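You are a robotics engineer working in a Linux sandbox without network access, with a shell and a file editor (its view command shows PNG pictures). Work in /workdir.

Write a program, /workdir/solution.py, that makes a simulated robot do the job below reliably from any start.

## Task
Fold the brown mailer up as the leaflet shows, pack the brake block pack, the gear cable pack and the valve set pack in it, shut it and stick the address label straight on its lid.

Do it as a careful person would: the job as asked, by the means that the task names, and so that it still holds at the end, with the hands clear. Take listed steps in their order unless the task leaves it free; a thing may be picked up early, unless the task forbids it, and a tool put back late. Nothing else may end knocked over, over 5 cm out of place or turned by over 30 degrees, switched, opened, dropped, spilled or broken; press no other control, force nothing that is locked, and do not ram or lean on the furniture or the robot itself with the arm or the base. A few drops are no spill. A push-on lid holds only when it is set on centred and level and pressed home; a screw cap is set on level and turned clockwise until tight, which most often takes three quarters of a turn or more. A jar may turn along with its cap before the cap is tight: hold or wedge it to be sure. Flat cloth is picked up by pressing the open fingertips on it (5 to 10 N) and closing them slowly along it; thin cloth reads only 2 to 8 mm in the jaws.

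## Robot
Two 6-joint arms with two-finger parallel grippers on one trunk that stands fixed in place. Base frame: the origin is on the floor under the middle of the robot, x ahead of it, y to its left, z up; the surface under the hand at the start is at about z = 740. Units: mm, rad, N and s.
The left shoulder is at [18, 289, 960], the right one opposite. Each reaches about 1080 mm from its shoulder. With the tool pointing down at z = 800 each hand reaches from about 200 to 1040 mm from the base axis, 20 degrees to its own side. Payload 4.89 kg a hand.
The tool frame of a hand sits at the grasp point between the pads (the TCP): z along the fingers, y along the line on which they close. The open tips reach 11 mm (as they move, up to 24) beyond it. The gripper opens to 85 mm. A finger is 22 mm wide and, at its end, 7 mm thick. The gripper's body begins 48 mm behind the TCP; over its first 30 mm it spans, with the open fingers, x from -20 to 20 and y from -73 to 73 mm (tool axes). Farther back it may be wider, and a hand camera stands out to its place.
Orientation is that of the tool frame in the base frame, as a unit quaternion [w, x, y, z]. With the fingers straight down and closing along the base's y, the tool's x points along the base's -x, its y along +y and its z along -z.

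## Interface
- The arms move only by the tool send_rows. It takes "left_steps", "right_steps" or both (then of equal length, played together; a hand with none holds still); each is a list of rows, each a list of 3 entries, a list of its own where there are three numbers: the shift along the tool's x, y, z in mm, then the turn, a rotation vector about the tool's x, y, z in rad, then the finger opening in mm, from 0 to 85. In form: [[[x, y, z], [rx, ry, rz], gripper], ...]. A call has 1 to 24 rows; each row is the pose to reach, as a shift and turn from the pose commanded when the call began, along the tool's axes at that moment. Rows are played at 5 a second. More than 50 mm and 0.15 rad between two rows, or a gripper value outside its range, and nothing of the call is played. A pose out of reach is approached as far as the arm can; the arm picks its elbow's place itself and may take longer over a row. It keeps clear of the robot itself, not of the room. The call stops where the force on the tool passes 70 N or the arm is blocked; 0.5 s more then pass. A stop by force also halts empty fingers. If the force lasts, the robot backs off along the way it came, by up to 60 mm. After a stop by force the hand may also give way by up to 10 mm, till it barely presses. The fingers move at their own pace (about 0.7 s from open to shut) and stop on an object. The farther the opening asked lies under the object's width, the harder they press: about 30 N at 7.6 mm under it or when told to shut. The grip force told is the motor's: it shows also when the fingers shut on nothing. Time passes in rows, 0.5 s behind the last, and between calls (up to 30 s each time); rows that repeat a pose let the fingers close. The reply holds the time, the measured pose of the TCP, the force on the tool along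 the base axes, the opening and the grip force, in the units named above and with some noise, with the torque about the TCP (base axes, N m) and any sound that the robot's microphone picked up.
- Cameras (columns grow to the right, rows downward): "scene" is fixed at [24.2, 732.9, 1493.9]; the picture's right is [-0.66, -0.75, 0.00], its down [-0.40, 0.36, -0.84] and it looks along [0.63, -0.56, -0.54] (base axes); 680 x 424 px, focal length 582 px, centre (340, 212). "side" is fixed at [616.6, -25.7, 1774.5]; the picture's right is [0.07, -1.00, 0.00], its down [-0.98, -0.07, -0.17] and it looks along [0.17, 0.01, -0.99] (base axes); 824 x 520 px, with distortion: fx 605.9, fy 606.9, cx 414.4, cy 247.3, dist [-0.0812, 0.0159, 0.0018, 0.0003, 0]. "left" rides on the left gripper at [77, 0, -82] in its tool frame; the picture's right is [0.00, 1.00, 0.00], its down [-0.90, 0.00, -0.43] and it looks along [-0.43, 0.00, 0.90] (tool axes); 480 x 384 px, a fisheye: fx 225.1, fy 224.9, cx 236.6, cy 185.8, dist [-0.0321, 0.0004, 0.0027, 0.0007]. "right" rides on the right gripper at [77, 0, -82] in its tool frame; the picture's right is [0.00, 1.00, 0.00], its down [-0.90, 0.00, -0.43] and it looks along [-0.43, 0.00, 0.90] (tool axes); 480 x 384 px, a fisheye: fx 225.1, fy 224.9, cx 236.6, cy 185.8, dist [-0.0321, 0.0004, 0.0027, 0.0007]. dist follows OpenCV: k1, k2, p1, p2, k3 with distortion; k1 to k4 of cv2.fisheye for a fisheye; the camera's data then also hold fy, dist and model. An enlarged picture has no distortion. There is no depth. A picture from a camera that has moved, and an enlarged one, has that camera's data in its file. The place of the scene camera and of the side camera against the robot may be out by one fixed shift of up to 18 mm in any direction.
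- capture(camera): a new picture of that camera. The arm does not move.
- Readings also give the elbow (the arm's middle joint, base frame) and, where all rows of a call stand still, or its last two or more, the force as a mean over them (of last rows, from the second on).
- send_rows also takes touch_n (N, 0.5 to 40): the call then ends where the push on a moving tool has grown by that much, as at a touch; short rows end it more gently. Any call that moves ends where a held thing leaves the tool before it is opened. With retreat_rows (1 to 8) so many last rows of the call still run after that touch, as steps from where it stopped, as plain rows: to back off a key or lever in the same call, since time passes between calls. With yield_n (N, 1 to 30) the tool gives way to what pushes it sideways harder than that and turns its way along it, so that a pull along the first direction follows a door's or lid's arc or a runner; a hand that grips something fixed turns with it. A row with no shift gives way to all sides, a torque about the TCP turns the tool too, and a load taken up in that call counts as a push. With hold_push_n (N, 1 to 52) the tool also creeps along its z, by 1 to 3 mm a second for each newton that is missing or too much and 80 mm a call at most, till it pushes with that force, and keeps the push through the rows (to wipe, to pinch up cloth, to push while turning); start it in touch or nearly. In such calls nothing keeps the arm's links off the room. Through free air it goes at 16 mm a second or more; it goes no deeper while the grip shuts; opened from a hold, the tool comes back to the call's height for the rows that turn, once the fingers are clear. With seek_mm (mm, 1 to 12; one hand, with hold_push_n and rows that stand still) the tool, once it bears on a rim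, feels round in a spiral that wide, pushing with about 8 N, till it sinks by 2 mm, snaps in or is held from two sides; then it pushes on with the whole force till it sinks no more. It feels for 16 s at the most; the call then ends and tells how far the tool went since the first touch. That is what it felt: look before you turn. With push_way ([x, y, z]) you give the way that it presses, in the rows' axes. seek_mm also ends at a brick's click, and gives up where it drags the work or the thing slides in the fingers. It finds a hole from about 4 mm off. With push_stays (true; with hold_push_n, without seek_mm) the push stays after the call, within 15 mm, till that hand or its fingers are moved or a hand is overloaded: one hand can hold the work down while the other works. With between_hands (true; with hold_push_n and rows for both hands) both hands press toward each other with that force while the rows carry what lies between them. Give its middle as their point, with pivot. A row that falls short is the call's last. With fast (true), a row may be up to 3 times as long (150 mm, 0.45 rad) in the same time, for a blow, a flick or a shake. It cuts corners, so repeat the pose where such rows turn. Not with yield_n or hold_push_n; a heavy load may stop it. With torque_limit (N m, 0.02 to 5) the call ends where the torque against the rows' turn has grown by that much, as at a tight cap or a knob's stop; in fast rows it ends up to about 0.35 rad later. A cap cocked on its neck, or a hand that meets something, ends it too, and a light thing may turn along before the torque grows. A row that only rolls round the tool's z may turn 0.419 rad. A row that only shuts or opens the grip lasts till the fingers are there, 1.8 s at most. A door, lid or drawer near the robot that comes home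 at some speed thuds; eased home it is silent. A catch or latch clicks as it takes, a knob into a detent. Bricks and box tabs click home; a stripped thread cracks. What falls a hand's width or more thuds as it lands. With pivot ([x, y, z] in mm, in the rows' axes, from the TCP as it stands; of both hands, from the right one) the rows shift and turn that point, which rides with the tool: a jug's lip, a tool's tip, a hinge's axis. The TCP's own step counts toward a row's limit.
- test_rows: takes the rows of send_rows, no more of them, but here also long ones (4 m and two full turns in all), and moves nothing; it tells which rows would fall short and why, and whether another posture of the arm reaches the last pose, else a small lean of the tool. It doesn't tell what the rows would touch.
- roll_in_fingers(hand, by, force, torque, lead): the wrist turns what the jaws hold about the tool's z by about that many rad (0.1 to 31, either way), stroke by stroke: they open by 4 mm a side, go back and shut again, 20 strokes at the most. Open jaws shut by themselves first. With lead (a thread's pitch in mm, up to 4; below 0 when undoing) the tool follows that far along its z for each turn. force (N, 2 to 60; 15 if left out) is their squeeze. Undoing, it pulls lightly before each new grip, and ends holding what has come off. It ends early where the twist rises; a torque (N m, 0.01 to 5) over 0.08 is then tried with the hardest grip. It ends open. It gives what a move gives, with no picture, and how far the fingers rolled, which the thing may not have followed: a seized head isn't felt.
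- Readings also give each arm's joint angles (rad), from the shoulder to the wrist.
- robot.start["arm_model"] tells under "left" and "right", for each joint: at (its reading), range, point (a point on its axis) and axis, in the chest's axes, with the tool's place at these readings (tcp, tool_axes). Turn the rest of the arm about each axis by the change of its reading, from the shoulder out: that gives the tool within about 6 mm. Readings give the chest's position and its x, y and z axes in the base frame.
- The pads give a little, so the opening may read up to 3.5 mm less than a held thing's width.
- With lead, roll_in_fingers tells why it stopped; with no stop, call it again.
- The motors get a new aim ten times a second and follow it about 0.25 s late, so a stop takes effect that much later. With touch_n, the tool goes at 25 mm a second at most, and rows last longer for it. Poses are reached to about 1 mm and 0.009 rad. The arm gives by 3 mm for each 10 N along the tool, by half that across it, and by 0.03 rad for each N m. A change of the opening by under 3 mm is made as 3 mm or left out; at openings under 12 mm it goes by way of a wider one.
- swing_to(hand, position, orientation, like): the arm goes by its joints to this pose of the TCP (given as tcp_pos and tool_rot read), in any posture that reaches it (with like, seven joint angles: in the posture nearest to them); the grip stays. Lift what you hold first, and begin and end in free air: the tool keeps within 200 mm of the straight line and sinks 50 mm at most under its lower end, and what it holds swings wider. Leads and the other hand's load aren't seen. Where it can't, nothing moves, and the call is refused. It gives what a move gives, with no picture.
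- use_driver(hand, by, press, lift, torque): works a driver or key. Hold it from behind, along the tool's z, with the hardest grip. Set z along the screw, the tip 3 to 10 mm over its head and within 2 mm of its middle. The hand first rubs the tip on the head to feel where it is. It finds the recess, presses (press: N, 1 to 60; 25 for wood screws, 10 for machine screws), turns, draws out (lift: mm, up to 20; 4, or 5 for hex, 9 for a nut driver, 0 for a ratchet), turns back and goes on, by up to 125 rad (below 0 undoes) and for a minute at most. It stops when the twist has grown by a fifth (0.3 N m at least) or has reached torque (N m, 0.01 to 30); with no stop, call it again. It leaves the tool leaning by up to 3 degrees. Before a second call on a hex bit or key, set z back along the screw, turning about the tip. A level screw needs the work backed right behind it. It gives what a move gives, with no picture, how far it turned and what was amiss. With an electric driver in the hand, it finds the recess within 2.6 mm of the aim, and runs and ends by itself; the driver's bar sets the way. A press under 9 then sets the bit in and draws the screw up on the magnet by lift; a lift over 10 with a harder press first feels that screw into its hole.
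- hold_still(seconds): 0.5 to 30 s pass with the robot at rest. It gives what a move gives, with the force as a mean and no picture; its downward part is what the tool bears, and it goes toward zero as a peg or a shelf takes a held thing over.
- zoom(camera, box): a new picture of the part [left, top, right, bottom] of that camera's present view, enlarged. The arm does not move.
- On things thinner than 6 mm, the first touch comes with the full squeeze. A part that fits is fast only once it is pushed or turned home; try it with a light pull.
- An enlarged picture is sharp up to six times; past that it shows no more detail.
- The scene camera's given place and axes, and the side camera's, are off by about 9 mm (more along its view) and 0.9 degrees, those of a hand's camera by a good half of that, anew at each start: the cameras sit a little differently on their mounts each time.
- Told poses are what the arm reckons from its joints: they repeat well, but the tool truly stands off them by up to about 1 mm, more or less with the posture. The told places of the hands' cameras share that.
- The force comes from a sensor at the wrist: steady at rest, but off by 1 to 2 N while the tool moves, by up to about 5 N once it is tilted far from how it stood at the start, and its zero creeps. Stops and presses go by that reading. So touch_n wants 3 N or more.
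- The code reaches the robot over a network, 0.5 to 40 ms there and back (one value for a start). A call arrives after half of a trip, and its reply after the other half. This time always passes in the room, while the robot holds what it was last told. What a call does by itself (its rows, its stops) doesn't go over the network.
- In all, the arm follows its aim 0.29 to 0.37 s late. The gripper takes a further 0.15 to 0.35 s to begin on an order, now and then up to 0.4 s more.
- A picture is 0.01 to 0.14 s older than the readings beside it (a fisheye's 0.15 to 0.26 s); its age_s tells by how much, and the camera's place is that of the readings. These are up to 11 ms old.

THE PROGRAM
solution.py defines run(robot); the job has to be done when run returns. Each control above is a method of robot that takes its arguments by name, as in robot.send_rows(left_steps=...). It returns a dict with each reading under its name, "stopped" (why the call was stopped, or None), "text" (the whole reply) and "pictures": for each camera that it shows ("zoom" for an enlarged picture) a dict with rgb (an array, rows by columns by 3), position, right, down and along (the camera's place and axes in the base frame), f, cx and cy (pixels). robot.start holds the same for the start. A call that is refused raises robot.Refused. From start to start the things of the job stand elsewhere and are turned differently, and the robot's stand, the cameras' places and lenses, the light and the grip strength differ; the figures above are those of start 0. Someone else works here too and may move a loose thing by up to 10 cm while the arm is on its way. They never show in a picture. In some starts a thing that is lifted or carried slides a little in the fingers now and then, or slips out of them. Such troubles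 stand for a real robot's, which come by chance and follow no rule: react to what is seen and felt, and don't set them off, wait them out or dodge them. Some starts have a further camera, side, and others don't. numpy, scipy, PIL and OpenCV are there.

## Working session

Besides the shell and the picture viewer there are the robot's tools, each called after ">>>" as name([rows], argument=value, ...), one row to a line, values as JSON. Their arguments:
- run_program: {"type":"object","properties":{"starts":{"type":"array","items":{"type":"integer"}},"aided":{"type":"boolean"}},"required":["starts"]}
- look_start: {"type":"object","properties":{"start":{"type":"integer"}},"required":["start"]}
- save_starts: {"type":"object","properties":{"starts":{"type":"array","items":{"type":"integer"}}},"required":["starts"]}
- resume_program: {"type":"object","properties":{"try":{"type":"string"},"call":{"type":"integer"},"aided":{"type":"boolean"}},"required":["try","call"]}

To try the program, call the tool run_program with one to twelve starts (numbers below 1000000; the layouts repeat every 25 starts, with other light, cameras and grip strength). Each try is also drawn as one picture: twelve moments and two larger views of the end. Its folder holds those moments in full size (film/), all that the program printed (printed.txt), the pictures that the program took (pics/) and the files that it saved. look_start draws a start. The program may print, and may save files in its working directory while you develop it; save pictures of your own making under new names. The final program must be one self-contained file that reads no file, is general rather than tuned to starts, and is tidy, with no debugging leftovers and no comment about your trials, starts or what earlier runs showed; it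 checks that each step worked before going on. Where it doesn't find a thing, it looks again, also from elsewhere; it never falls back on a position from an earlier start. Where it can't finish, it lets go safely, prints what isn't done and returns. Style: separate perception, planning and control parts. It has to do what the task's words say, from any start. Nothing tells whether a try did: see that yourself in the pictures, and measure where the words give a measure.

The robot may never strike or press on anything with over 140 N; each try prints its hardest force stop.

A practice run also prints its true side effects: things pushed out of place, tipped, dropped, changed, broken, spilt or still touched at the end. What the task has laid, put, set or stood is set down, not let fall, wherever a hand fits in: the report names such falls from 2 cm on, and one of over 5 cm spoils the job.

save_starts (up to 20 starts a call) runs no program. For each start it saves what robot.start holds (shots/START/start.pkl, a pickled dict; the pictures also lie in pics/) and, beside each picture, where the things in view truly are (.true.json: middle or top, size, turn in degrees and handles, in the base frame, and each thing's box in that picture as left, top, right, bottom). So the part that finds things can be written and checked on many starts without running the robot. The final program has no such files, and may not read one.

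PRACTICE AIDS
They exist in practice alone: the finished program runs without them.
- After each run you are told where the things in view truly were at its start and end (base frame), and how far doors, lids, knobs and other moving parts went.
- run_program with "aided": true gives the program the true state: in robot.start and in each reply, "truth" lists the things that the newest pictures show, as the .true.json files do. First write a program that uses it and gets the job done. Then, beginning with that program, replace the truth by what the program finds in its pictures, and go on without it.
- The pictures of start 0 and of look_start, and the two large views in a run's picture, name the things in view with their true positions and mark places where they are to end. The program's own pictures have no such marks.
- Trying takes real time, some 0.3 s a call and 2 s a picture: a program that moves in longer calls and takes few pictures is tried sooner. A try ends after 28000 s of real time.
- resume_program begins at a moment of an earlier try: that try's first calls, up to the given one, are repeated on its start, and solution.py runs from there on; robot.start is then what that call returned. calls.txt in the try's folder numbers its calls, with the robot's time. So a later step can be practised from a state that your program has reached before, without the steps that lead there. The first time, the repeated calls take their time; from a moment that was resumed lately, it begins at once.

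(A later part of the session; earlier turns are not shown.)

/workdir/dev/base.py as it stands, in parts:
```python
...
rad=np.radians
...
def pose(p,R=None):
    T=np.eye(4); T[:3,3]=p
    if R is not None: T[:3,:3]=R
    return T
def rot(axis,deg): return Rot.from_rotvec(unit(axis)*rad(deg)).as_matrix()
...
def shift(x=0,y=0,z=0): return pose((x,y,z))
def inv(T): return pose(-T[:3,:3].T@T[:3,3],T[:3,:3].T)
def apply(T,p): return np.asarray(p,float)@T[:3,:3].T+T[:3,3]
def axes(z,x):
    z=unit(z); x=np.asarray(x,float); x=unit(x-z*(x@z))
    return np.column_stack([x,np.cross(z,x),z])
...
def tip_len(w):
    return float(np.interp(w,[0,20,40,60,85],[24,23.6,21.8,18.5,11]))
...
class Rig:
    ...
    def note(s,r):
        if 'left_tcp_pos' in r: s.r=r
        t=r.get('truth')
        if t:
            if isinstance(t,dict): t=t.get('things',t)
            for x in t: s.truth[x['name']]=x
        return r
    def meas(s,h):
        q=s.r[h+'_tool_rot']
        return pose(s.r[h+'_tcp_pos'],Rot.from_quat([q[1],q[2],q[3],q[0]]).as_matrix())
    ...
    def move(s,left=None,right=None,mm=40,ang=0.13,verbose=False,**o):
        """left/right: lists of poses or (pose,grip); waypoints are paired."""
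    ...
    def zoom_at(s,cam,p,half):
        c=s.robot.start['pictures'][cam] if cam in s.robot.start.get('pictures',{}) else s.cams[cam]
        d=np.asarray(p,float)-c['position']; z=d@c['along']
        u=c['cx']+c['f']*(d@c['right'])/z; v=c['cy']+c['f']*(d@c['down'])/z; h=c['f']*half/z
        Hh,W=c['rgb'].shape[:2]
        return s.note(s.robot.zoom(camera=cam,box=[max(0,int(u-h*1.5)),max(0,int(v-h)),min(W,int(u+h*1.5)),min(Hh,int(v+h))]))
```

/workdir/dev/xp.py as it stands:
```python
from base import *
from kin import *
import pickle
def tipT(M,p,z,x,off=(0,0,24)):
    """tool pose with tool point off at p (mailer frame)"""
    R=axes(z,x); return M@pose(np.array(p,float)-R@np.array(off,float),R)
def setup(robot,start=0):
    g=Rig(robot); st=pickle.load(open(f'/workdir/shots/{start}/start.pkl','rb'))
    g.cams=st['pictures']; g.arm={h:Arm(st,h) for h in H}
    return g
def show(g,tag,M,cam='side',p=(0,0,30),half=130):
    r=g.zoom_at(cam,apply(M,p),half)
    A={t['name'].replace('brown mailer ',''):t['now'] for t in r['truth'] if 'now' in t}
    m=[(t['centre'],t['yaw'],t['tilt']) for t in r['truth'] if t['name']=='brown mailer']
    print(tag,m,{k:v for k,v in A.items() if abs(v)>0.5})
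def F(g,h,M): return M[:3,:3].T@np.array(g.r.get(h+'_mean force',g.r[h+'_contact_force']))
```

>>> run_program(starts=[0], aided=true)

```text
start 0: the program ran to its end; ended at 43 s after 28 calls; force stops 0; side effects: order box is still touched; picture: runs/007_start0/film.png
truly, at the start (base frame, mm): brown mailer middle [746.0, -34.0, 741.0], turned -92.0 degrees; brake block pack middle [907.0, -231.0, 749.0], turned -174.0 degrees; brown mailer inside top [750.0, -35.0, 743.0], turned -92.0 degrees; gear cable pack middle [697.0, -347.0, 748.0], turned 96.0 degrees; valve set pack middle [807.0, -354.0, 748.0], turned -116.0 degrees; address label middle [879.0, 333.0, 800.0], turned -57.0 degrees; brown mailer left front ear middle [668.0, 82.0, 741.0], turned to -0.0 degrees (shut 90.0, open 0.0); brown mailer front wall middle [663.0, -32.0, 741.0], turned to 0.0 degrees (shut 90.0, open 0.0); brown mailer left outer wall middle [750.0, 89.0, 741.0], turned to -0.0 degrees (shut 90.0, open 0.0); brown mailer left wall top middle [751.0, 121.0, 741.0], turned to 0.0 degrees (shut 90.0, open 0.0); brown mailer left inner wall middle [752.0, 154.0, 741.0], turned to 0.0 degrees (shut 90.0, open 0.0); brown mailer left back ear middle [832.0, 77.0, 741.0], turned to 0.0 degrees (shut 90.0, open 0.0); brown mailer right front ear middle [660.0, -145.0, 741.0], turned to -0.0 degrees (shut 90.0, open 0.0); brown mailer back wall middle [830.0, -37.0, 741.0], turned to -0.0 degrees (shut 90.0, open 0.0); brown mailer right outer wall middle [742.0, -157.0, 741.0], turned to -0.0 degrees (shut 90.0, open 0.0); brown mailer right inner wall middle [740.0, -222.0, 741.0], turned to 0.0 degrees (shut 90.0, open 0.0)
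truly, at the end (base frame, mm): brown mailer middle [752.0, -35.0, 741.0], turned -89.0 degrees; brake block pack middle [907.0, -231.0, 749.0], turned -174.0 degrees; brown mailer inside top [756.0, -35.0, 743.0], turned -89.0 degrees; gear cable pack middle [697.0, -347.0, 748.0], turned 96.0 degrees; valve set pack middle [807.0, -354.0, 748.0], turned -116.0 degrees; address label middle [879.0, 333.0, 800.0], turned -57.0 degrees; brown mailer left outer wall middle [750.0, 88.0, 741.0], turned to 0.0 degrees (shut 90.0, open 0.0); brown mailer left back ear middle [833.0, 80.0, 742.0], turned to 0.0 degrees (shut 90.0, open 0.0); brown mailer left wall top middle [750.0, 121.0, 742.0], turned to -0.0 degrees (shut 90.0, open 0.0); brown mailer back wall middle [836.0, -33.0, 741.0], turned to 0.0 degrees (shut 90.0, open 0.0); brown mailer front wall middle [669.0, -36.0, 742.0], turned to 0.0 degrees (shut 90.0, open 0.0); brown mailer right front ear middle [672.0, -150.0, 742.0], turned to 0.0 degrees (shut 90.0, open 0.0); brown mailer left front ear middle [668.0, 77.0, 742.0], turned to 0.0 degrees (shut 90.0, open 0.0); brown mailer left inner wall middle [749.0, 153.0, 742.0], turned to -0.0 degrees (shut 90.0, open 0.0); brown mailer left lid wing middle [916.0, 71.0, 742.0], turned to 0.0 degrees (shut 90.0, open 0.0); brown mailer lid middle [918.0, -32.0, 741.0], turned to -0.0 degrees (shut 90.0, open 0.0)
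truly, parts that move: brown mailer left front ear turns from 90 (shut) to 0 (open) degrees: -0 at the start, -0 to -0 on the way, 0 at the end; brown mailer front wall turns from 90 (shut) to 0 (open) degrees: 0 at the start, 0 to 0 on the way, 0 at the end; brown mailer left outer wall turns from 90 (shut) to 0 (open) degrees: -0 at the start, -0 to -0 on the way, 0 at the end; brown mailer left wall top turns from 90 (shut) to 0 (open) degrees: 0 at the start, 0 to 0 on the way, -0 at the end; brown mailer left inner wall turns from 90 (shut) to 0 (open) degrees: 0 at the start, 0 to 0 on the way, -0 at the end; brown mailer left back ear turns from 90 (shut) to 0 (open) degrees: 0 at the start, 0 to 0 on the way, 0 at the end; brown mailer right front ear turns from 90 (shut) to 0 (open) degrees: -0 at the start, -0 to -0 on the way, 0 at the end; brown mailer back wall turns from 90 (shut) to 0 (open) degrees: -0 at the start, -0 to -0 on the way, 0 at the end
   STOP: stopped in row 4 (left hand): the force on the tool changed by as much as was asked; the commanded pose now lies on the row's line, as far along as the tool got
L [-60.   25.2   1. ] [-48.8  25.2   9.4]
[-0.8 -2.9  8.1]
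   STOP: stopped in row 5 (right hand): the force on the tool changed by as much as was asked; the commanded pose now lies on the row's line, as far along as the tool got
z0 -0.021945635765625582 [0.2 0.8 0.8]
[0.1 0.1 0.4]
edge [  60.1 -104.7    0.3] [-0.4 -1.  -0.1]
50.67005229871974
0 [ 0.3 -1.2  0.7] [-1.6 -0.1  1.8]
5 [-0.3  0.9  0.3] [-1.6 -0.1  1.8]
10 [0.3 0.9 0.5] [-1.6 -0.2  1.7]
10 [([752.0, -35.0, 741.0], -89.0, 0)] {}
20 [0.2 0.8 0.4] [-1.5 -0.2  1.6]
30 [0.2 0.9 0.1] [-1.5 -0.2  1.7]
30 [([752.0, -35.0, 741.0], -89.0, 0)] {}
40 [-0.2  0.9  0.4] [-1.5 -0.3  1.7]
50 [-0.3  0.8  0.1] [-1.5 -0.3  1.7]
50 [([752.0, -35.0, 741.0], -89.0, 0)] {}
-80 [-0.1  0.1  0.6] [-1.5 -0.3  1.7]
-80 [([752.0, -35.0, 741.0], -89.0, 0)] {}
-70 [-0.3  0.6  0.6] [-1.5 -0.3  1.7]
-70 [([752.0, -35.0, 741.0], -89.0, 0)] {}
-55.5 [-0.1  0.2  0.9] [-1.4 -0.4  1.8]
-55.5 [([752.0, -35.0, 741.0], -89.0, 0)] {}
-90 [-0.2  0.6  0.6] [-1.3 -0.4  1.7]
-90 [([752.0, -35.0, 741.0], -89.0, 0)] {}
-120 [-0.2  0.8  0.5] [-1.3 -0.4  1.8]
-120 [([752.0, -35.0, 741.0], -89.0, 0)] {}
10s [([752.0, -35.0, 741.0], -89.0, 0)] {}
```

```bash
cd /workdir; cat >> dev/xp.py <<'EOF'
def press(g,h,n=25,way=(0,0,-1)):
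    w=(g.cmd[h][:3,:3].T@np.array(way,float)).tolist()
    r=g.move(**{h:[g.cmd[h]]*4},hold_push_n=n,push_stays=True,push_way=w)
    print('press',h,r[h+'_contact_force'],[l for l in r['text'].split('\n') if not l.startswith(('left_','right_','chest','time')) and 'allow' not in l])
    return r
EOF
cat > solution.py <<'EOF'
import sys,os,time
sys.path.insert(0,'/workdir/dev')
from xp import *
def run(robot):
    g=setup(robot)
    M=pose([746,-34.3,740],rot([0,0,1],-92))
    L=tipT(M,(28,35,3),(0.6,0,-0.8),(-1,0,0),(11,0,24))
    Rr=lambda y,z:tipT(M,(30,y,z),(0,0,-1),(0,-1,0),(-11,0,24))
    g.move(left=[(shift(z=60)@L,0),shift(z=8)@L],right=[(Rr(-120,120),0),Rr(-120,10)])
    r=g.move(left=[shift(z=-10)@L],touch_n=5,mm=5); print('L',apply(inv(M)@g.meas('left'),(11,0,24)))
    press(g,'left',25)
    g.move(right=[Rr(-120,-5)],touch_n=4,mm=3); z0=apply(inv(M)@g.meas('right'),(-11,0,24))[2]; print('z0',z0,F(g,'right',M))
    g.move(right=[Rr(-120,z0+0.7)]*3); print(F(g,'right',M))
    g.move(right=[Rr(-105,z0+0.7)],touch_n=4,mm=2); p=apply(inv(M)@g.meas('right'),(-11,0,24)); print('edge',p,F(g,'right',M))
    Hh=-54-p[1]; print(Hh)
    for a in (0,5,10,20,30,40,50):
        r_=Hh-1.0
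        T=Rr(-54-r_*np.cos(rad(a)),z0+0.7+r_*np.sin(rad(a)))
        g.move(right=[T]*3,mm=4); print(a,F(g,'right',M),F(g,'left',M))
        if a in(10,30,50): show(g,a,M,p=(0,-60,20),half=70)
    z=z0+0.7+r_*np.sin(rad(50))
    for y in (-80,-70,-55.5,-90,-120):
        g.move(right=[Rr(y,z-5)]*3,mm=5); print(y,F(g,'right',M),F(g,'left',M))
        show(g,y,M,p=(0,-60,20),half=70)
    g.note(robot.hold_still(seconds=10));show(g,'10s',M,p=(0,-60,20),half=70)
EOF
```

```text
(no output)
```

>>> run_program(starts=[0], aided=true)

```text
start 0: the program ran to its end; ended at 44 s after 28 calls; force stops 0; side effects: order box is still touched; picture: runs/008_start0/film.png
truly, at the start (base frame, mm): brown mailer middle [746.0, -34.0, 741.0], turned -92.0 degrees; brake block pack middle [907.0, -231.0, 749.0], turned -174.0 degrees; brown mailer inside top [750.0, -35.0, 743.0], turned -92.0 degrees; gear cable pack middle [697.0, -347.0, 748.0], turned 96.0 degrees; valve set pack middle [807.0, -354.0, 748.0], turned -116.0 degrees; address label middle [879.0, 333.0, 800.0], turned -57.0 degrees; brown mailer left front ear middle [668.0, 82.0, 741.0], turned to -0.0 degrees (shut 90.0, open 0.0); brown mailer front wall middle [663.0, -32.0, 741.0], turned to 0.0 degrees (shut 90.0, open 0.0); brown mailer left outer wall middle [750.0, 89.0, 741.0], turned to -0.0 degrees (shut 90.0, open 0.0); brown mailer left wall top middle [751.0, 121.0, 741.0], turned to 0.0 degrees (shut 90.0, open 0.0); brown mailer left inner wall middle [752.0, 154.0, 741.0], turned to 0.0 degrees (shut 90.0, open 0.0); brown mailer left back ear middle [832.0, 77.0, 741.0], turned to 0.0 degrees (shut 90.0, open 0.0); brown mailer right front ear middle [660.0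, -145.0, 741.0], turned to -0.0 degrees (shut 90.0, open 0.0); brown mailer back wall middle [830.0, -37.0, 741.0], turned to -0.0 degrees (shut 90.0, open 0.0); brown mailer right outer wall middle [742.0, -157.0, 741.0], turned to -0.0 degrees (shut 90.0, open 0.0); brown mailer right inner wall middle [740.0, -222.0, 741.0], turned to 0.0 degrees (shut 90.0, open 0.0)
truly, at the end (base frame, mm): brown mailer middle [747.0, -35.0, 741.0], turned -92.0 degrees; brake block pack middle [907.0, -231.0, 749.0], turned -174.0 degrees; brown mailer inside top [751.0, -35.0, 743.0], turned -92.0 degrees; gear cable pack middle [697.0, -347.0, 748.0], turned 96.0 degrees; valve set pack middle [807.0, -354.0, 748.0], turned -116.0 degrees; address label middle [879.0, 333.0, 800.0], turned -57.0 degrees; brown mailer back wall middle [831.0, -37.0, 741.0], turned to 0.0 degrees (shut 90.0, open 0.0); brown mailer front wall middle [664.0, -32.0, 742.0], turned to 1.2 degrees (shut 90.0, open 0.0); brown mailer right back ear middle [826.0, -151.0, 742.0], turned to 0.0 degrees (shut 90.0, open 0.0); brown mailer right outer wall middle [743.0, -158.0, 742.0], turned to 0.0 degrees (shut 90.0, open 0.0); brown mailer right front ear middle [662.0, -146.0, 742.0], turned to 0.0 degrees (shut 90.0, open 0.0); brown mailer lid middle [913.0, -40.0, 742.0], turned to -0.0 degrees (shut 90.0, open 0.0); brown mailer right wall top middle [742.0, -191.0, 742.0], turned to -0.0 degrees (shut 90.0, open 0.0); brown mailer left back ear middle [833.0, 76.0, 742.0], turned to 0.0 degrees (shut 90.0, open 0.0); brown mailer left outer wall middle [751.0, 88.0, 742.0], turned to 0.0 degrees (shut 90.0, open 0.0); brown mailer right lid wing middle [910.0, -144.0, 741.0], turned to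 0.0 degrees (shut 90.0, open 0.0)
truly, parts that move: brown mailer left front ear turns from 90 (shut) to 0 (open) degrees: -0 at the start, -0 to -0 on the way, -0 at the end; brown mailer front wall turns from 90 (shut) to 0 (open) degrees: 0 at the start, 0 to 1.7 on the way, 1.2 at the end; brown mailer left outer wall turns from 90 (shut) to 0 (open) degrees: -0 at the start, -0 to -0 on the way, 0 at the end; brown mailer left wall top turns from 90 (shut) to 0 (open) degrees: 0 at the start, 0 to 0 on the way, 0 at the end; brown mailer left inner wall turns from 90 (shut) to 0 (open) degrees: 0 at the start, 0 to 0 on the way, 0 at the end; brown mailer left back ear turns from 90 (shut) to 0 (open) degrees: 0 at the start, 0 to 0 on the way, 0 at the end; brown mailer right front ear turns from 90 (shut) to 0 (open) degrees: -0 at the start, -0 to -0 on the way, 0 at the end; brown mailer back wall turns from 90 (shut) to 0 (open) degrees: -0 at the start, -0 to -0 on the way, 0 at the end
   STOP: stopped in row 4 (left hand): the force on the tool changed by as much as was asked; the commanded pose now lies on the row's line, as far along as the tool got
L [27.8 35.2  2.7]
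press left [-8.1, 3.1, 24.0] []
   STOP: stopped in row 5 (right hand): the force on the tool changed by as much as was asked; the commanded pose now lies on the row's line, as far along as the tool got
z0 -0.2005118669146384 [-0.2  1.7  2.8]
[-0.4  0.4  0.7]
   STOP: stopped in row 7 (right hand): the force on the tool changed by as much as was asked; the commanded pose now lies on the row's line, as far along as the tool got
edge [  29.7 -111.8    0.7] [0.1 0.1 0.3]
57.78457809037408
0 [-0.3 -1.6  0.3] [-1.5 -6.  25.3]
5 [ 0.1 -2.2 -0.4] [-1.4 -5.7 25.3]
10 [-0.4  0.5  0.1] [-1.4 -5.7 25.3]
10 [([747.0, -35.0, 741.0], -92.0, 0)] {'front wall': 1.3}
20 [-0.   0.7  0.6] [-1.4 -5.6 25.3]
30 [-0.4  0.8 -0. ] [-1.4 -5.5 25.3]
30 [([747.0, -35.0, 741.0], -92.0, 0)] {'front wall': 1.3}
40 [-0.7  0.4  0.2] [-1.3 -5.5 25.2]
50 [-0.3  0.5  0.4] [-1.3 -5.5 25.3]
50 [([747.0, -35.0, 741.0], -92.0, 0)] {'front wall': 1.3}
-80 [-0.3  0.7  0.6] [-1.2 -5.3 25.3]
-80 [([747.0, -35.0, 741.0], -92.0, 0)] {'front wall': 1.3}
-70 [0.6 0.6 0.2] [-1.3 -5.2 25.3]
-70 [([747.0, -35.0, 741.0], -92.0, 0)] {'front wall': 1.3}
-55.5 [-0.2  0.   0.3] [-1.2 -5.3 25.3]
-55.5 [([747.0, -35.0, 741.0], -92.0, 0)] {'front wall': 1.3}
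-90 [0.2 0.6 0.6] [-1.2 -5.1 25.2]
-90 [([747.0, -35.0, 741.0], -92.0, 0)] {'front wall': 1.3}
-120 [0.2 0.6 0.4] [-1.2 -5.  25.2]
-120 [([747.0, -35.0, 741.0], -92.0, 0)] {'front wall': 1.3}
10s [([747.0, -35.0, 741.0], -92.0, 0)] {'front wall': 1.2}
```

```bash
cd /workdir; head -9 runs/008_start0/calls.txt; cat > solution.py <<'EOF'
import sys,os,time
sys.path.insert(0,'/workdir/dev')
from xp import *
def run(robot):
    g=setup(robot)
    M=pose([746,-34.3,740],rot([0,0,1],-92))
    Rr=lambda y,z:tipT(M,(30,y,z),(0,0,-1),(0,-1,0),(-11,0,24))
    tip=lambda:apply(inv(M)@g.meas('right'),(-11,0,24))
    z0=-0.2;Hh=57.8
    for c in (1,2,3,4):
        g.move(right=[Rr(-54-Hh+c,0.5)]*3); print(c,tip(),F(g,'right',M),F(g,'left',M))
    for a in (3,6,10,20,30,40,50):
        r_=Hh-4.0
        T=Rr(-54-r_*np.cos(rad(a)),z0+0.7+r_*np.sin(rad(a)))
        g.move(right=[T]*3,mm=4); print(a,tip(),F(g,'right',M),F(g,'left',M))
        if a in(10,30,50): show(g,a,M,p=(0,-60,20),half=70)
    z=z0+0.7+r_*np.sin(rad(50))
    for y in (-80,-70,-55.5,-90,-120):
        g.move(right=[Rr(y,z-5)]*3,mm=5); print(y,F(g,'right',M),F(g,'left',M))
        show(g,y,M,p=(0,-60,20),half=70)
    g.note(robot.hold_still(seconds=10));show(g,'10s',M,p=(0,-60,20),half=70)
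EOF
```

```text
1 4.1 s send_rows
2 5.5 s send_rows
3 7.0 s send_rows
4 8.7 s send_rows
5 10.0 s send_rows
6 11.9 s send_rows
7 14.1 s send_rows
8 15.6 s send_rows
9 17.1 s send_rows
```

>>> resume_program(try="008_start0", call=6, aided=true)

```text
start 0: the program ran to its end; ended at 48 s after 26 calls; force stops 0; side effects: order box is still touched; picture: runs/009_start0/film.png
truly, at the start (base frame, mm): brown mailer middle [746.0, -34.0, 741.0], turned -92.0 degrees; brake block pack middle [907.0, -231.0, 749.0], turned -174.0 degrees; brown mailer inside top [750.0, -35.0, 743.0], turned -92.0 degrees; gear cable pack middle [697.0, -347.0, 748.0], turned 96.0 degrees; valve set pack middle [807.0, -354.0, 748.0], turned -116.0 degrees; address label middle [879.0, 333.0, 800.0], turned -57.0 degrees; brown mailer left front ear middle [668.0, 82.0, 741.0], turned to -0.0 degrees (shut 90.0, open 0.0); brown mailer front wall middle [663.0, -32.0, 741.0], turned to 0.0 degrees (shut 90.0, open 0.0); brown mailer left outer wall middle [750.0, 89.0, 741.0], turned to -0.0 degrees (shut 90.0, open 0.0); brown mailer left wall top middle [751.0, 121.0, 741.0], turned to 0.0 degrees (shut 90.0, open 0.0); brown mailer left inner wall middle [752.0, 154.0, 741.0], turned to 0.0 degrees (shut 90.0, open 0.0); brown mailer left back ear middle [832.0, 77.0, 741.0], turned to 0.0 degrees (shut 90.0, open 0.0); brown mailer right front ear middle [660.0, -145.0, 741.0], turned to -0.0 degrees (shut 90.0, open 0.0); brown mailer back wall middle [830.0, -37.0, 741.0], turned to -0.0 degrees (shut 90.0, open 0.0); brown mailer right outer wall middle [742.0, -157.0, 741.0], turned to -0.0 degrees (shut 90.0, open 0.0); brown mailer right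 inner wall middle [740.0, -222.0, 741.0], turned to 0.0 degrees (shut 90.0, open 0.0)
truly, at the end (base frame, mm): brown mailer middle [748.0, -35.0, 741.0], turned -92.0 degrees; brake block pack middle [907.0, -231.0, 749.0], turned -174.0 degrees; brown mailer inside top [752.0, -35.0, 743.0], turned -92.0 degrees; gear cable pack middle [697.0, -347.0, 748.0], turned 96.0 degrees; valve set pack middle [807.0, -354.0, 748.0], turned -116.0 degrees; address label middle [879.0, 333.0, 800.0], turned -57.0 degrees; brown mailer back wall middle [832.0, -37.0, 741.0], turned to 0.0 degrees (shut 90.0, open 0.0); brown mailer front wall middle [665.0, -32.0, 742.0], turned to -0.0 degrees (shut 90.0, open 0.0); brown mailer right back ear middle [827.0, -151.0, 742.0], turned to 0.0 degrees (shut 90.0, open 0.0); brown mailer right outer wall middle [744.0, -158.0, 742.0], turned to 0.0 degrees (shut 90.0, open 0.0); brown mailer right front ear middle [662.0, -146.0, 742.0], turned to 0.0 degrees (shut 90.0, open 0.0); brown mailer lid middle [913.0, -40.0, 742.0], turned to -0.0 degrees (shut 90.0, open 0.0); brown mailer right wall top middle [743.0, -191.0, 742.0], turned to -0.0 degrees (shut 90.0, open 0.0); brown mailer left back ear middle [834.0, 76.0, 742.0], turned to 0.0 degrees (shut 90.0, open 0.0); brown mailer left outer wall middle [752.0, 88.0, 742.0], turned to 0.0 degrees (shut 90.0, open 0.0); brown mailer right lid wing middle [911.0, -144.0, 741.0], turned to 0.0 degrees (shut 90.0, open 0.0)
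truly, parts that move: brown mailer left front ear turns from 90 (shut) to 0 (open) degrees: -0 at the start, -0 to -0 on the way, -0 at the end; brown mailer front wall turns from 90 (shut) to 0 (open) degrees: 0 at the start, 0 to 7.3 on the way, -0 at the end; brown mailer left outer wall turns from 90 (shut) to 0 (open) degrees: -0 at the start, -0 to -0 on the way, 0 at the end; brown mailer left wall top turns from 90 (shut) to 0 (open) degrees: 0 at the start, 0 to 0 on the way, 0 at the end; brown mailer left inner wall turns from 90 (shut) to 0 (open) degrees: 0 at the start, 0 to 0 on the way, 0 at the end; brown mailer left back ear turns from 90 (shut) to 0 (open) degrees: 0 at the start, 0 to 0 on the way, 0 at the end; brown mailer right front ear turns from 90 (shut) to 0 (open) degrees: -0 at the start, -0 to -0 on the way, 0 at the end; brown mailer back wall turns from 90 (shut) to 0 (open) degrees: -0 at the start, -0 to -0 on the way, 0 at the end
1 [  30.1 -111.2    0.2] [ 0.2 -2.7  0.6] [-1.4 -5.9 25.3]
2 [  30.  -111.1    0.1] [-0.9 -4.1 -0.3] [-1.4 -5.6 25.2]
3 [  29.9 -110.9    0.1] [ 0.8 -5.8  0.4] [-1.3 -5.2 25. ]
4 [  30.1 -110.7    0. ] [-0.4 -7.2  0.8] [-1.1 -4.2 24.7]
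3 [  30.5 -110.7    1.1] [-0.9 -6.9 -1. ] [-1.4 -3.6 24.6]
6 [  30.2 -110.5    4.2] [-1.  -6.5 -0.3] [-1.3 -3.2 24.6]
10 [  30.3 -109.7    7.3] [ 0.4 -7.1 -0.8] [-1.2 -2.5 24.3]
10 [([748.0, -35.0, 741.0], -92.0, 0)] {'front wall': 7.3}
20 [  30.4 -104.5   18.8] [-0.2  0.8  0.4] [-1.2 -2.5 24.5]
30 [  30.  -100.5   26.8] [ 0.   0.4 -0.1] [-1.2 -2.6 24.6]
30 [([748.0, -35.0, 741.0], -92.0, 0)] {}
40 [ 30.3 -95.   34.8] [0.1 0.2 0.2] [-1.2 -2.5 24.6]
50 [ 30.1 -88.6  41.3] [0.1 0.3 0. ] [-1.2 -2.5 24.6]
50 [([748.0, -35.0, 741.0], -92.0, 0)] {}
-80 [-0.5  0.5  0.9] [-1.2 -2.5 24.7]
-80 [([748.0, -35.0, 741.0], -92.0, 0)] {}
-70 [-0.4  0.6  0.7] [-1.2 -2.6 24.6]
-70 [([748.0, -35.0, 741.0], -92.0, 0)] {}
-55.5 [-0.1  0.3  0.5] [-1.2 -2.5 24.7]
-55.5 [([748.0, -35.0, 741.0], -92.0, 0)] {}
-90 [-0.3  0.9  1.2] [-1.2 -2.4 24.6]
-90 [([748.0, -35.0, 741.0], -92.0, 0)] {}
-120 [-0.4  0.3  1. ] [-1.1 -2.4 24.6]
-120 [([748.0, -35.0, 741.0], -92.0, 0)] {}
10s [([748.0, -35.0, 741.0], -92.0, 0)] {}
```

```bash
cd /workdir; cat > solution.py <<'EOF'
import sys,os,time
sys.path.insert(0,'/workdir/dev')
from xp import *
def run(robot):
    g=setup(robot)
    M=pose([746.5,-34.5,740],rot([0,0,1],-92))
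    g.move(right=[shift(z=30)@g.cmd['right']])
    w=60; t=rad(6); off=(0,w/2,tip_len(w))
    # tool y towards the front (mailer -Y): camera to the right
    def Rr(y,z,t=t):
        R=axes((0,np.sin(t),-np.cos(t)),(1,0,0))
        assert R[1,1]<0
        return tipT(M,(30,y,z),R[:,2],R[:,0],off)
    tip=lambda:apply(inv(M)@g.meas('right'),off)
    g.move(right=[(Rr(-120,30),w),Rr(-120,8)])
    g.move(right=[Rr(-120,-5)],touch_n=4,mm=3); z0=tip()[2]; print('z0',z0,F(g,'right',M))
    g.move(right=[Rr(-120,z0+0.3)]*3); print(F(g,'right',M))
    g.move(right=[Rr(-105,z0+0.3)],touch_n=4,mm=2); p=tip(); print('edge',p,F(g,'right',M))
    Hh=-54-p[1]
    for c in (2,4):
        g.move(right=[Rr(-54-Hh+c,z0+0.3)]*3); print(c,tip(),F(g,'right',M),F(g,'left',M))
    r_=Hh-4.0
    arc=lambda a,r_=r_:Rr(-54-r_*np.cos(rad(a)),z0+0.3+r_*np.sin(rad(a)))
    for a in (5,10,15,20):
        g.move(right=[arc(a)]*3,mm=4); print(a,tip(),F(g,'right',M),F(g,'left',M))
        if a in(10,20): show(g,a,M,p=(0,-60,20),half=70)
    g.move(right=[arc(20,Hh),arc(15,Hh+8)]*1,mm=2);show(g,'released',M,p=(0,-60,20),half=70)
    g.note(robot.hold_still(seconds=10));show(g,'10s',M,p=(0,-60,20),half=70)
EOF
```

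```text
(no output)
```

>>> resume_program(try="008_start0", call=5, aided=true)

```text
start 0: the program ran to its end; ended at 41 s after 17 calls; force stops 0; side effects: order box is still touched; picture: runs/010_start0/film.png
truly, at the start (base frame, mm): brown mailer middle [746.0, -34.0, 741.0], turned -92.0 degrees; brake block pack middle [907.0, -231.0, 749.0], turned -174.0 degrees; brown mailer inside top [750.0, -35.0, 743.0], turned -92.0 degrees; gear cable pack middle [697.0, -347.0, 748.0], turned 96.0 degrees; valve set pack middle [807.0, -354.0, 748.0], turned -116.0 degrees; address label middle [879.0, 333.0, 800.0], turned -57.0 degrees; brown mailer left front ear middle [668.0, 82.0, 741.0], turned to -0.0 degrees (shut 90.0, open 0.0); brown mailer front wall middle [663.0, -32.0, 741.0], turned to 0.0 degrees (shut 90.0, open 0.0); brown mailer left outer wall middle [750.0, 89.0, 741.0], turned to -0.0 degrees (shut 90.0, open 0.0); brown mailer left wall top middle [751.0, 121.0, 741.0], turned to 0.0 degrees (shut 90.0, open 0.0); brown mailer left inner wall middle [752.0, 154.0, 741.0], turned to 0.0 degrees (shut 90.0, open 0.0); brown mailer left back ear middle [832.0, 77.0, 741.0], turned to 0.0 degrees (shut 90.0, open 0.0); brown mailer right front ear middle [660.0, -145.0, 741.0], turned to -0.0 degrees (shut 90.0, open 0.0); brown mailer back wall middle [830.0, -37.0, 741.0], turned to -0.0 degrees (shut 90.0, open 0.0); brown mailer right outer wall middle [742.0, -157.0, 741.0], turned to -0.0 degrees (shut 90.0, open 0.0); brown mailer right inner wall middle [740.0, -222.0, 741.0], turned to 0.0 degrees (shut 90.0, open 0.0)
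truly, at the end (base frame, mm): brown mailer middle [748.0, -35.0, 741.0], turned -92.0 degrees; brake block pack middle [907.0, -231.0, 749.0], turned -174.0 degrees; brown mailer inside top [752.0, -35.0, 743.0], turned -92.0 degrees; gear cable pack middle [697.0, -347.0, 748.0], turned 96.0 degrees; valve set pack middle [807.0, -354.0, 748.0], turned -116.0 degrees; address label middle [879.0, 333.0, 800.0], turned -57.0 degrees; brown mailer front wall middle [665.0, -32.0, 742.0], turned to -0.0 degrees (shut 90.0, open 0.0); brown mailer back wall middle [832.0, -38.0, 741.0], turned to 0.0 degrees (shut 90.0, open 0.0); brown mailer right front ear middle [662.0, -146.0, 742.0], turned to 0.0 degrees (shut 90.0, open 0.0); brown mailer right back ear middle [826.0, -151.0, 742.0], turned to 0.0 degrees (shut 90.0, open 0.0); brown mailer right outer wall middle [744.0, -158.0, 742.0], turned to 0.0 degrees (shut 90.0, open 0.0); brown mailer lid middle [913.0, -40.0, 742.0], turned to -0.0 degrees (shut 90.0, open 0.0); brown mailer right wall top middle [743.0, -191.0, 742.0], turned to -0.0 degrees (shut 90.0, open 0.0); brown mailer left back ear middle [834.0, 76.0, 742.0], turned to 0.0 degrees (shut 90.0, open 0.0); brown mailer left front ear middle [670.0, 82.0, 742.0], turned to 0.0 degrees (shut 90.0, open 0.0); brown mailer left outer wall middle [752.0, 88.0, 742.0], turned to 0.0 degrees (shut 90.0, open 0.0)
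truly, parts that move: brown mailer left front ear turns from 90 (shut) to 0 (open) degrees: -0 at the start, -0 to -0 on the way, 0 at the end; brown mailer front wall turns from 90 (shut) to 0 (open) degrees: 0 at the start, 0 to 12.4 on the way, -0 at the end; brown mailer left outer wall turns from 90 (shut) to 0 (open) degrees: -0 at the start, -0 to -0 on the way, 0 at the end; brown mailer left wall top turns from 90 (shut) to 0 (open) degrees: 0 at the start, 0 to 0 on the way, 0 at the end; brown mailer left inner wall turns from 90 (shut) to 0 (open) degrees: 0 at the start, 0 to 0 on the way, 0 at the end; brown mailer left back ear turns from 90 (shut) to 0 (open) degrees: 0 at the start, 0 to 0 on the way, 0 at the end; brown mailer right front ear turns from 90 (shut) to 0 (open) degrees: -0 at the start, -0 to -0 on the way, 0 at the end; brown mailer back wall turns from 90 (shut) to 0 (open) degrees: -0 at the start, -0 to 0.1 on the way, 0 at the end
   STOP: stopped in row 5 (right hand): the force on the tool changed by as much as was asked; the commanded pose now lies on the row's line, as far along as the tool got
z0 0.7650282514125344 [-0.2  1.7  2. ]
[-0.1  0.8  0.9]
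   STOP: stopped in row 7 (right hand): the force on the tool changed by as much as was asked; the commanded pose now lies on the row's line, as far along as the tool got
edge [  30.  -111.9    1.1] [-0.1  0.1  0.1]
2 [  30.  -111.5    0.7] [-1.2 -2.9  0.3] [-1.8 -6.  25.4]
4 [  30.  -110.5    1.1] [-0.4 -6.3  0.6] [-1.5 -5.1 24.9]
5 [  30.  -110.     4.2] [-0.4 -6.4 -0.4] [-1.8 -3.8 24.9]
10 [  30.2 -109.6    9.5] [-0.9 -6.  -1.5] [-1.7 -3.5 24.8]
10 [([748.0, -35.0, 741.0], -92.0, 0)] {'front wall': 8.5}
15 [  30.  -108.5   13.6] [ 0.3 -6.5 -1.4] [-1.7 -3.  24.6]
20 [  29.8 -104.2   19.8] [-0.   0.4  0.3] [-1.7 -3.  24.8]
20 [([748.0, -35.0, 741.0], -92.0, 0)] {}
released [([748.0, -35.0, 741.0], -92.0, 0)] {}
10s [([748.0, -35.0, 741.0], -92.0, 0)] {}
```

```bash
cd /workdir; cat > solution.py <<'EOF'
import sys,os,time
sys.path.insert(0,'/workdir/dev')
from xp import *
def run(robot):
    g=setup(robot)
    M=pose([746.5,-34.5,740],rot([0,0,1],-92))
    press(g,'left',40)
    g.move(right=[shift(z=30)@g.cmd['right']])
    w=60; t=rad(3); off=(0,w/2,tip_len(w))
    def Rr(y,z,t=t):
        R=axes((0,np.sin(t),-np.cos(t)),(1,0,0))
        return tipT(M,(30,y,z),R[:,2],R[:,0],off)
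    tip=lambda:apply(inv(M)@g.meas('right'),off)
    g.move(right=[(Rr(-120,30),w),Rr(-120,8)])
    g.move(right=[Rr(-120,-5)],touch_n=4,mm=3); z0=tip()[2]; print('z0',z0,F(g,'right',M))
    g.move(right=[Rr(-120,z0+0.1)]*3); print(F(g,'right',M))
    g.move(right=[Rr(-105,z0+0.1)],touch_n=4,mm=2); p=tip(); print('edge',p,F(g,'right',M))
    Hh=-54-p[1]
    for c in (10,):
        g.move(right=[Rr(-54-Hh+c,z0+0.1)]*3); print(c,tip(),F(g,'right',M),F(g,'left',M))
    r_=Hh-10.0
    arc=lambda a,r_=r_:Rr(-54-r_*np.cos(rad(a)),z0+0.1+r_*np.sin(rad(a)))
    for a in (10,20,30,40,50):
        g.move(right=[arc(a)]*3,mm=4); print(a,tip(),F(g,'right',M),F(g,'left',M))
        show(g,a,M,p=(0,-60,20),half=70)
    g.move(right=[arc(45,Hh),arc(40,Hh+8)]*1,mm=2);show(g,'released',M,p=(0,-60,20),half=70)
    g.note(robot.hold_still(seconds=10));show(g,'10s',M,p=(0,-60,20),half=70)
EOF
```

```text
(no output)
```

>>> resume_program(try="008_start0", call=5, aided=true)

```text
start 0: the program ran to its end; ended at 46 s after 21 calls; force stops 1, the hardest at 70 N; side effects: order box is still touched; picture: runs/011_start0/film.png
truly, at the start (base frame, mm): brown mailer middle [746.0, -34.0, 741.0], turned -92.0 degrees; brake block pack middle [907.0, -231.0, 749.0], turned -174.0 degrees; brown mailer inside top [750.0, -35.0, 743.0], turned -92.0 degrees; gear cable pack middle [697.0, -347.0, 748.0], turned 96.0 degrees; valve set pack middle [807.0, -354.0, 748.0], turned -116.0 degrees; address label middle [879.0, 333.0, 800.0], turned -57.0 degrees; brown mailer left front ear middle [668.0, 82.0, 741.0], turned to -0.0 degrees (shut 90.0, open 0.0); brown mailer front wall middle [663.0, -32.0, 741.0], turned to 0.0 degrees (shut 90.0, open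 0.0); brown mailer left outer wall middle [750.0, 89.0, 741.0], turned to -0.0 degrees (shut 90.0, open 0.0); brown mailer left wall top middle [751.0, 121.0, 741.0], turned to 0.0 degrees (shut 90.0, open 0.0); brown mailer left inner wall middle [752.0, 154.0, 741.0], turned to 0.0 degrees (shut 90.0, open 0.0); brown mailer left back ear middle [832.0, 77.0, 741.0], turned to 0.0 degrees (shut 90.0, open 0.0); brown mailer right front ear middle [660.0, -145.0, 741.0], turned to -0.0 degrees (shut 90.0, open 0.0); brown mailer back wall middle [830.0, -37.0, 741.0], turned to -0.0 degrees (shut 90.0, open 0.0); brown mailer right outer wall middle [742.0, -157.0, 741.0], turned to -0.0 degrees (shut 90.0, open 0.0); brown mailer right inner wall middle [740.0, -222.0, 741.0], turned to 0.0 degrees (shut 90.0, open 0.0)
truly, at the end (base frame, mm): brown mailer middle [764.0, -35.0, 741.0], turned -92.0 degrees; brake block pack middle [907.0, -231.0, 749.0], turned -174.0 degrees; brown mailer inside top [768.0, -35.0, 743.0], turned -92.0 degrees; gear cable pack middle [697.0, -347.0, 748.0], turned 96.0 degrees; valve set pack middle [807.0, -354.0, 748.0], turned -116.0 degrees; address label middle [879.0, 333.0, 800.0], turned -57.0 degrees; brown mailer front wall middle [681.0, -33.0, 742.0], turned to 0.8 degrees (shut 90.0, open 0.0); brown mailer back wall middle [848.0, -38.0, 741.0], turned to 0.0 degrees (shut 90.0, open 0.0); brown mailer right front ear middle [678.0, -146.0, 742.0], turned to 0.0 degrees (shut 90.0, open 0.0); brown mailer right outer wall middle [760.0, -158.0, 742.0], turned to 0.4 degrees (shut 90.0, open 0.0); brown mailer right back ear middle [842.0, -151.0, 742.0], turned to 0.2 degrees (shut 90.0, open 0.0); brown mailer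 right wall top middle [759.0, -191.0, 742.0], turned to -0.0 degrees (shut 90.0, open 0.0); brown mailer left outer wall middle [768.0, 88.0, 742.0], turned to 0.2 degrees (shut 90.0, open 0.0); brown mailer lid middle [929.0, -41.0, 742.0], turned to 0.2 degrees (shut 90.0, open 0.0); brown mailer left back ear middle [850.0, 76.0, 742.0], turned to 0.0 degrees (shut 90.0, open 0.0); brown mailer left front ear middle [686.0, 81.0, 742.0], turned to 0.3 degrees (shut 90.0, open 0.0)
truly, parts that move: brown mailer left front ear turns from 90 (shut) to 0 (open) degrees: -0 at the start, -0 to 0.4 on the way, 0.3 at the end; brown mailer front wall turns from 90 (shut) to 0 (open) degrees: 0 at the start, 0 to 14.8 on the way, 0.8 at the end; brown mailer left outer wall turns from 90 (shut) to 0 (open) degrees: -0 at the start, -0 to 0.7 on the way, 0.2 at the end; brown mailer left wall top turns from 90 (shut) to 0 (open) degrees: 0 at the start, 0 to 0 on the way, 0 at the end; brown mailer left inner wall turns from 90 (shut) to 0 (open) degrees: 0 at the start, 0 to 0 on the way, 0 at the end; brown mailer left back ear turns from 90 (shut) to 0 (open) degrees: 0 at the start, 0 to 0 on the way, 0 at the end; brown mailer right front ear turns from 90 (shut) to 0 (open) degrees: -0 at the start, -0 to -0 on the way, 0 at the end; brown mailer back wall turns from 90 (shut) to 0 (open) degrees: -0 at the start, -0 to 6.6 on the way, 0 at the end
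press left [-13.3, 3.8, 41.1] []
   STOP: stopped in row 5 (right hand): the force on the tool changed by as much as was asked; the commanded pose now lies on the row's line, as far along as the tool got
z0 0.8547333183441808 [-0.   1.3  2.4]
[0.5 1.3 2. ]
   STOP: stopped in row 7 (right hand): the force on the tool changed by as much as was asked; the commanded pose now lies on the row's line, as far along as the tool got
edge [  30.  -111.6    0.8] [ 0.6 -1.8  1.3]
   STOP: stopped in row 3 (left hand): the force on the tool passed its limit at 70 N (the readings are from after the stop); the commanded pose is now the measured one
10 [  30.  -107.9    0.6] [  1.3 -10.7   1.7] [-5.4 -6.1 41.7]
10 [  29.6 -102.3    6.9] [ 0.  -2.7 -0.7] [-0.7  0.7  3.2]
10 [([756.0, -35.0, 743.0], -92.0, 1)] {'front wall': 2.9, 'back wall': 1.1}
20 [  29.8 -100.9   14.5] [ 0.2 -4.2 -0.9] [-0.6  1.7  4.6]
20 [([757.0, -35.0, 744.0], -92.0, 3)] {'front wall': 5.0, 'back wall': 3.0}
30 [ 29.6 -98.   21.8] [ 0.3 -5.4 -0.8] [-0.6  2.7  5.8]
30 [([758.0, -35.0, 746.0], -92.0, 5)] {'front wall': 7.6, 'back wall': 4.5}
40 [ 29.7 -94.2  28.8] [-0.1 -7.5 -0.5] [-0.5  3.6  7. ]
40 [([760.0, -35.0, 747.0], -92.0, 6)] {'front wall': 10.8, 'back wall': 5.9}
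50 [ 30.  -88.   34.6] [-0.1 -8.8 -0.4] [-0.6  4.5  8.1]
50 [([764.0, -35.0, 748.0], -92.0, 7)] {'front wall': 14.8, 'back wall': 6.6, 'right outer wall': 0.8, 'left outer wall': 0.6}
released [([764.0, -35.0, 741.0], -92.0, 0)] {'front wall': 0.8}
10s [([764.0, -35.0, 741.0], -92.0, 0)] {'front wall': 0.8}
```

```bash
cd /workdir/dev; cat > outline.py <<'EOF'
from base import *
import cv2,json
c=json.load(open('../runs/002_start0/pics/008_zoom.json')); im=cv2.imread('../runs/002_start0/pics/008_zoom.png')
c={k:np.array(v) for k,v in c.items()}
def proj(c,P):
    d=P-c['position']; z=d@c['along']
    return np.stack([c['cx']+c['f']*(d@c['right'])/z,c['cy']+c['f']*(d@c['down'])/z],-1)
def back(c,uv,z):
    d=c['along']+c['right']*(uv[0]-c['cx'])/c['f']+c['down']*(uv[1]-c['cy'])/c['f']
    return c['position']+d*(z-c['position'][2])/d[2]
slots=np.array([back(c,p,743) for p in [(305.5,295.5),(297.3,363.5),(514,318.5),(507.5,386.5)]])
print(slots)
ctr=slots.mean(0); x=(slots[2]+slots[3]-slots[0]-slots[1])/2; print(np.linalg.norm(x),np.linalg.norm(slots[0]-slots[1]))
M=pose(ctr,rot([0,0,1],np.degrees(np.arctan2(x[1],x[0])))); print(M)
s=3
X,Y=np.meshgrid(np.arange(-230,230,1/s),np.arange(285,-125,-1/s))
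uv=proj(c,apply(M,np.dstack([X,Y,0*X]))).astype(np.float32)
o=cv2.remap(im,uv[...,0],uv[...,1],cv2.INTER_CUBIC); g=o.copy()
for u in range(-220,230,20):
    cv2.line(g,((u+230)*s,0),((u+230)*s,5000),(255,0,0),1); cv2.putText(o,str(u),((u+230)*s+1,10),0,0.4,(0,0,255))
for v in range(-120,285,20):
    cv2.line(g,(0,(285-v)*s),(5000,(285-v)*s),(255,0,0),1); cv2.putText(o,str(v),(0,(285-v)*s-1),0,0.4,(0,0,255))
cv2.imwrite('../pics/outline.png',cv2.addWeighted(o,.8,g,.2,0))
EOF
python3 outline.py
```

```text
[[ 771.2   47.8  743. ]
 [ 713.7   49.8  743. ]
 [ 764.6 -127.7  743. ]
 [ 707.4 -125.5  743. ]]
175.55172692912842 57.52569281395454
[[ -0.    1.    0.  739.2]
 [ -1.   -0.    0.  -38.9]
 [  0.    0.    1.  743. ]
 [  0.    0.    0.    1. ]]
```

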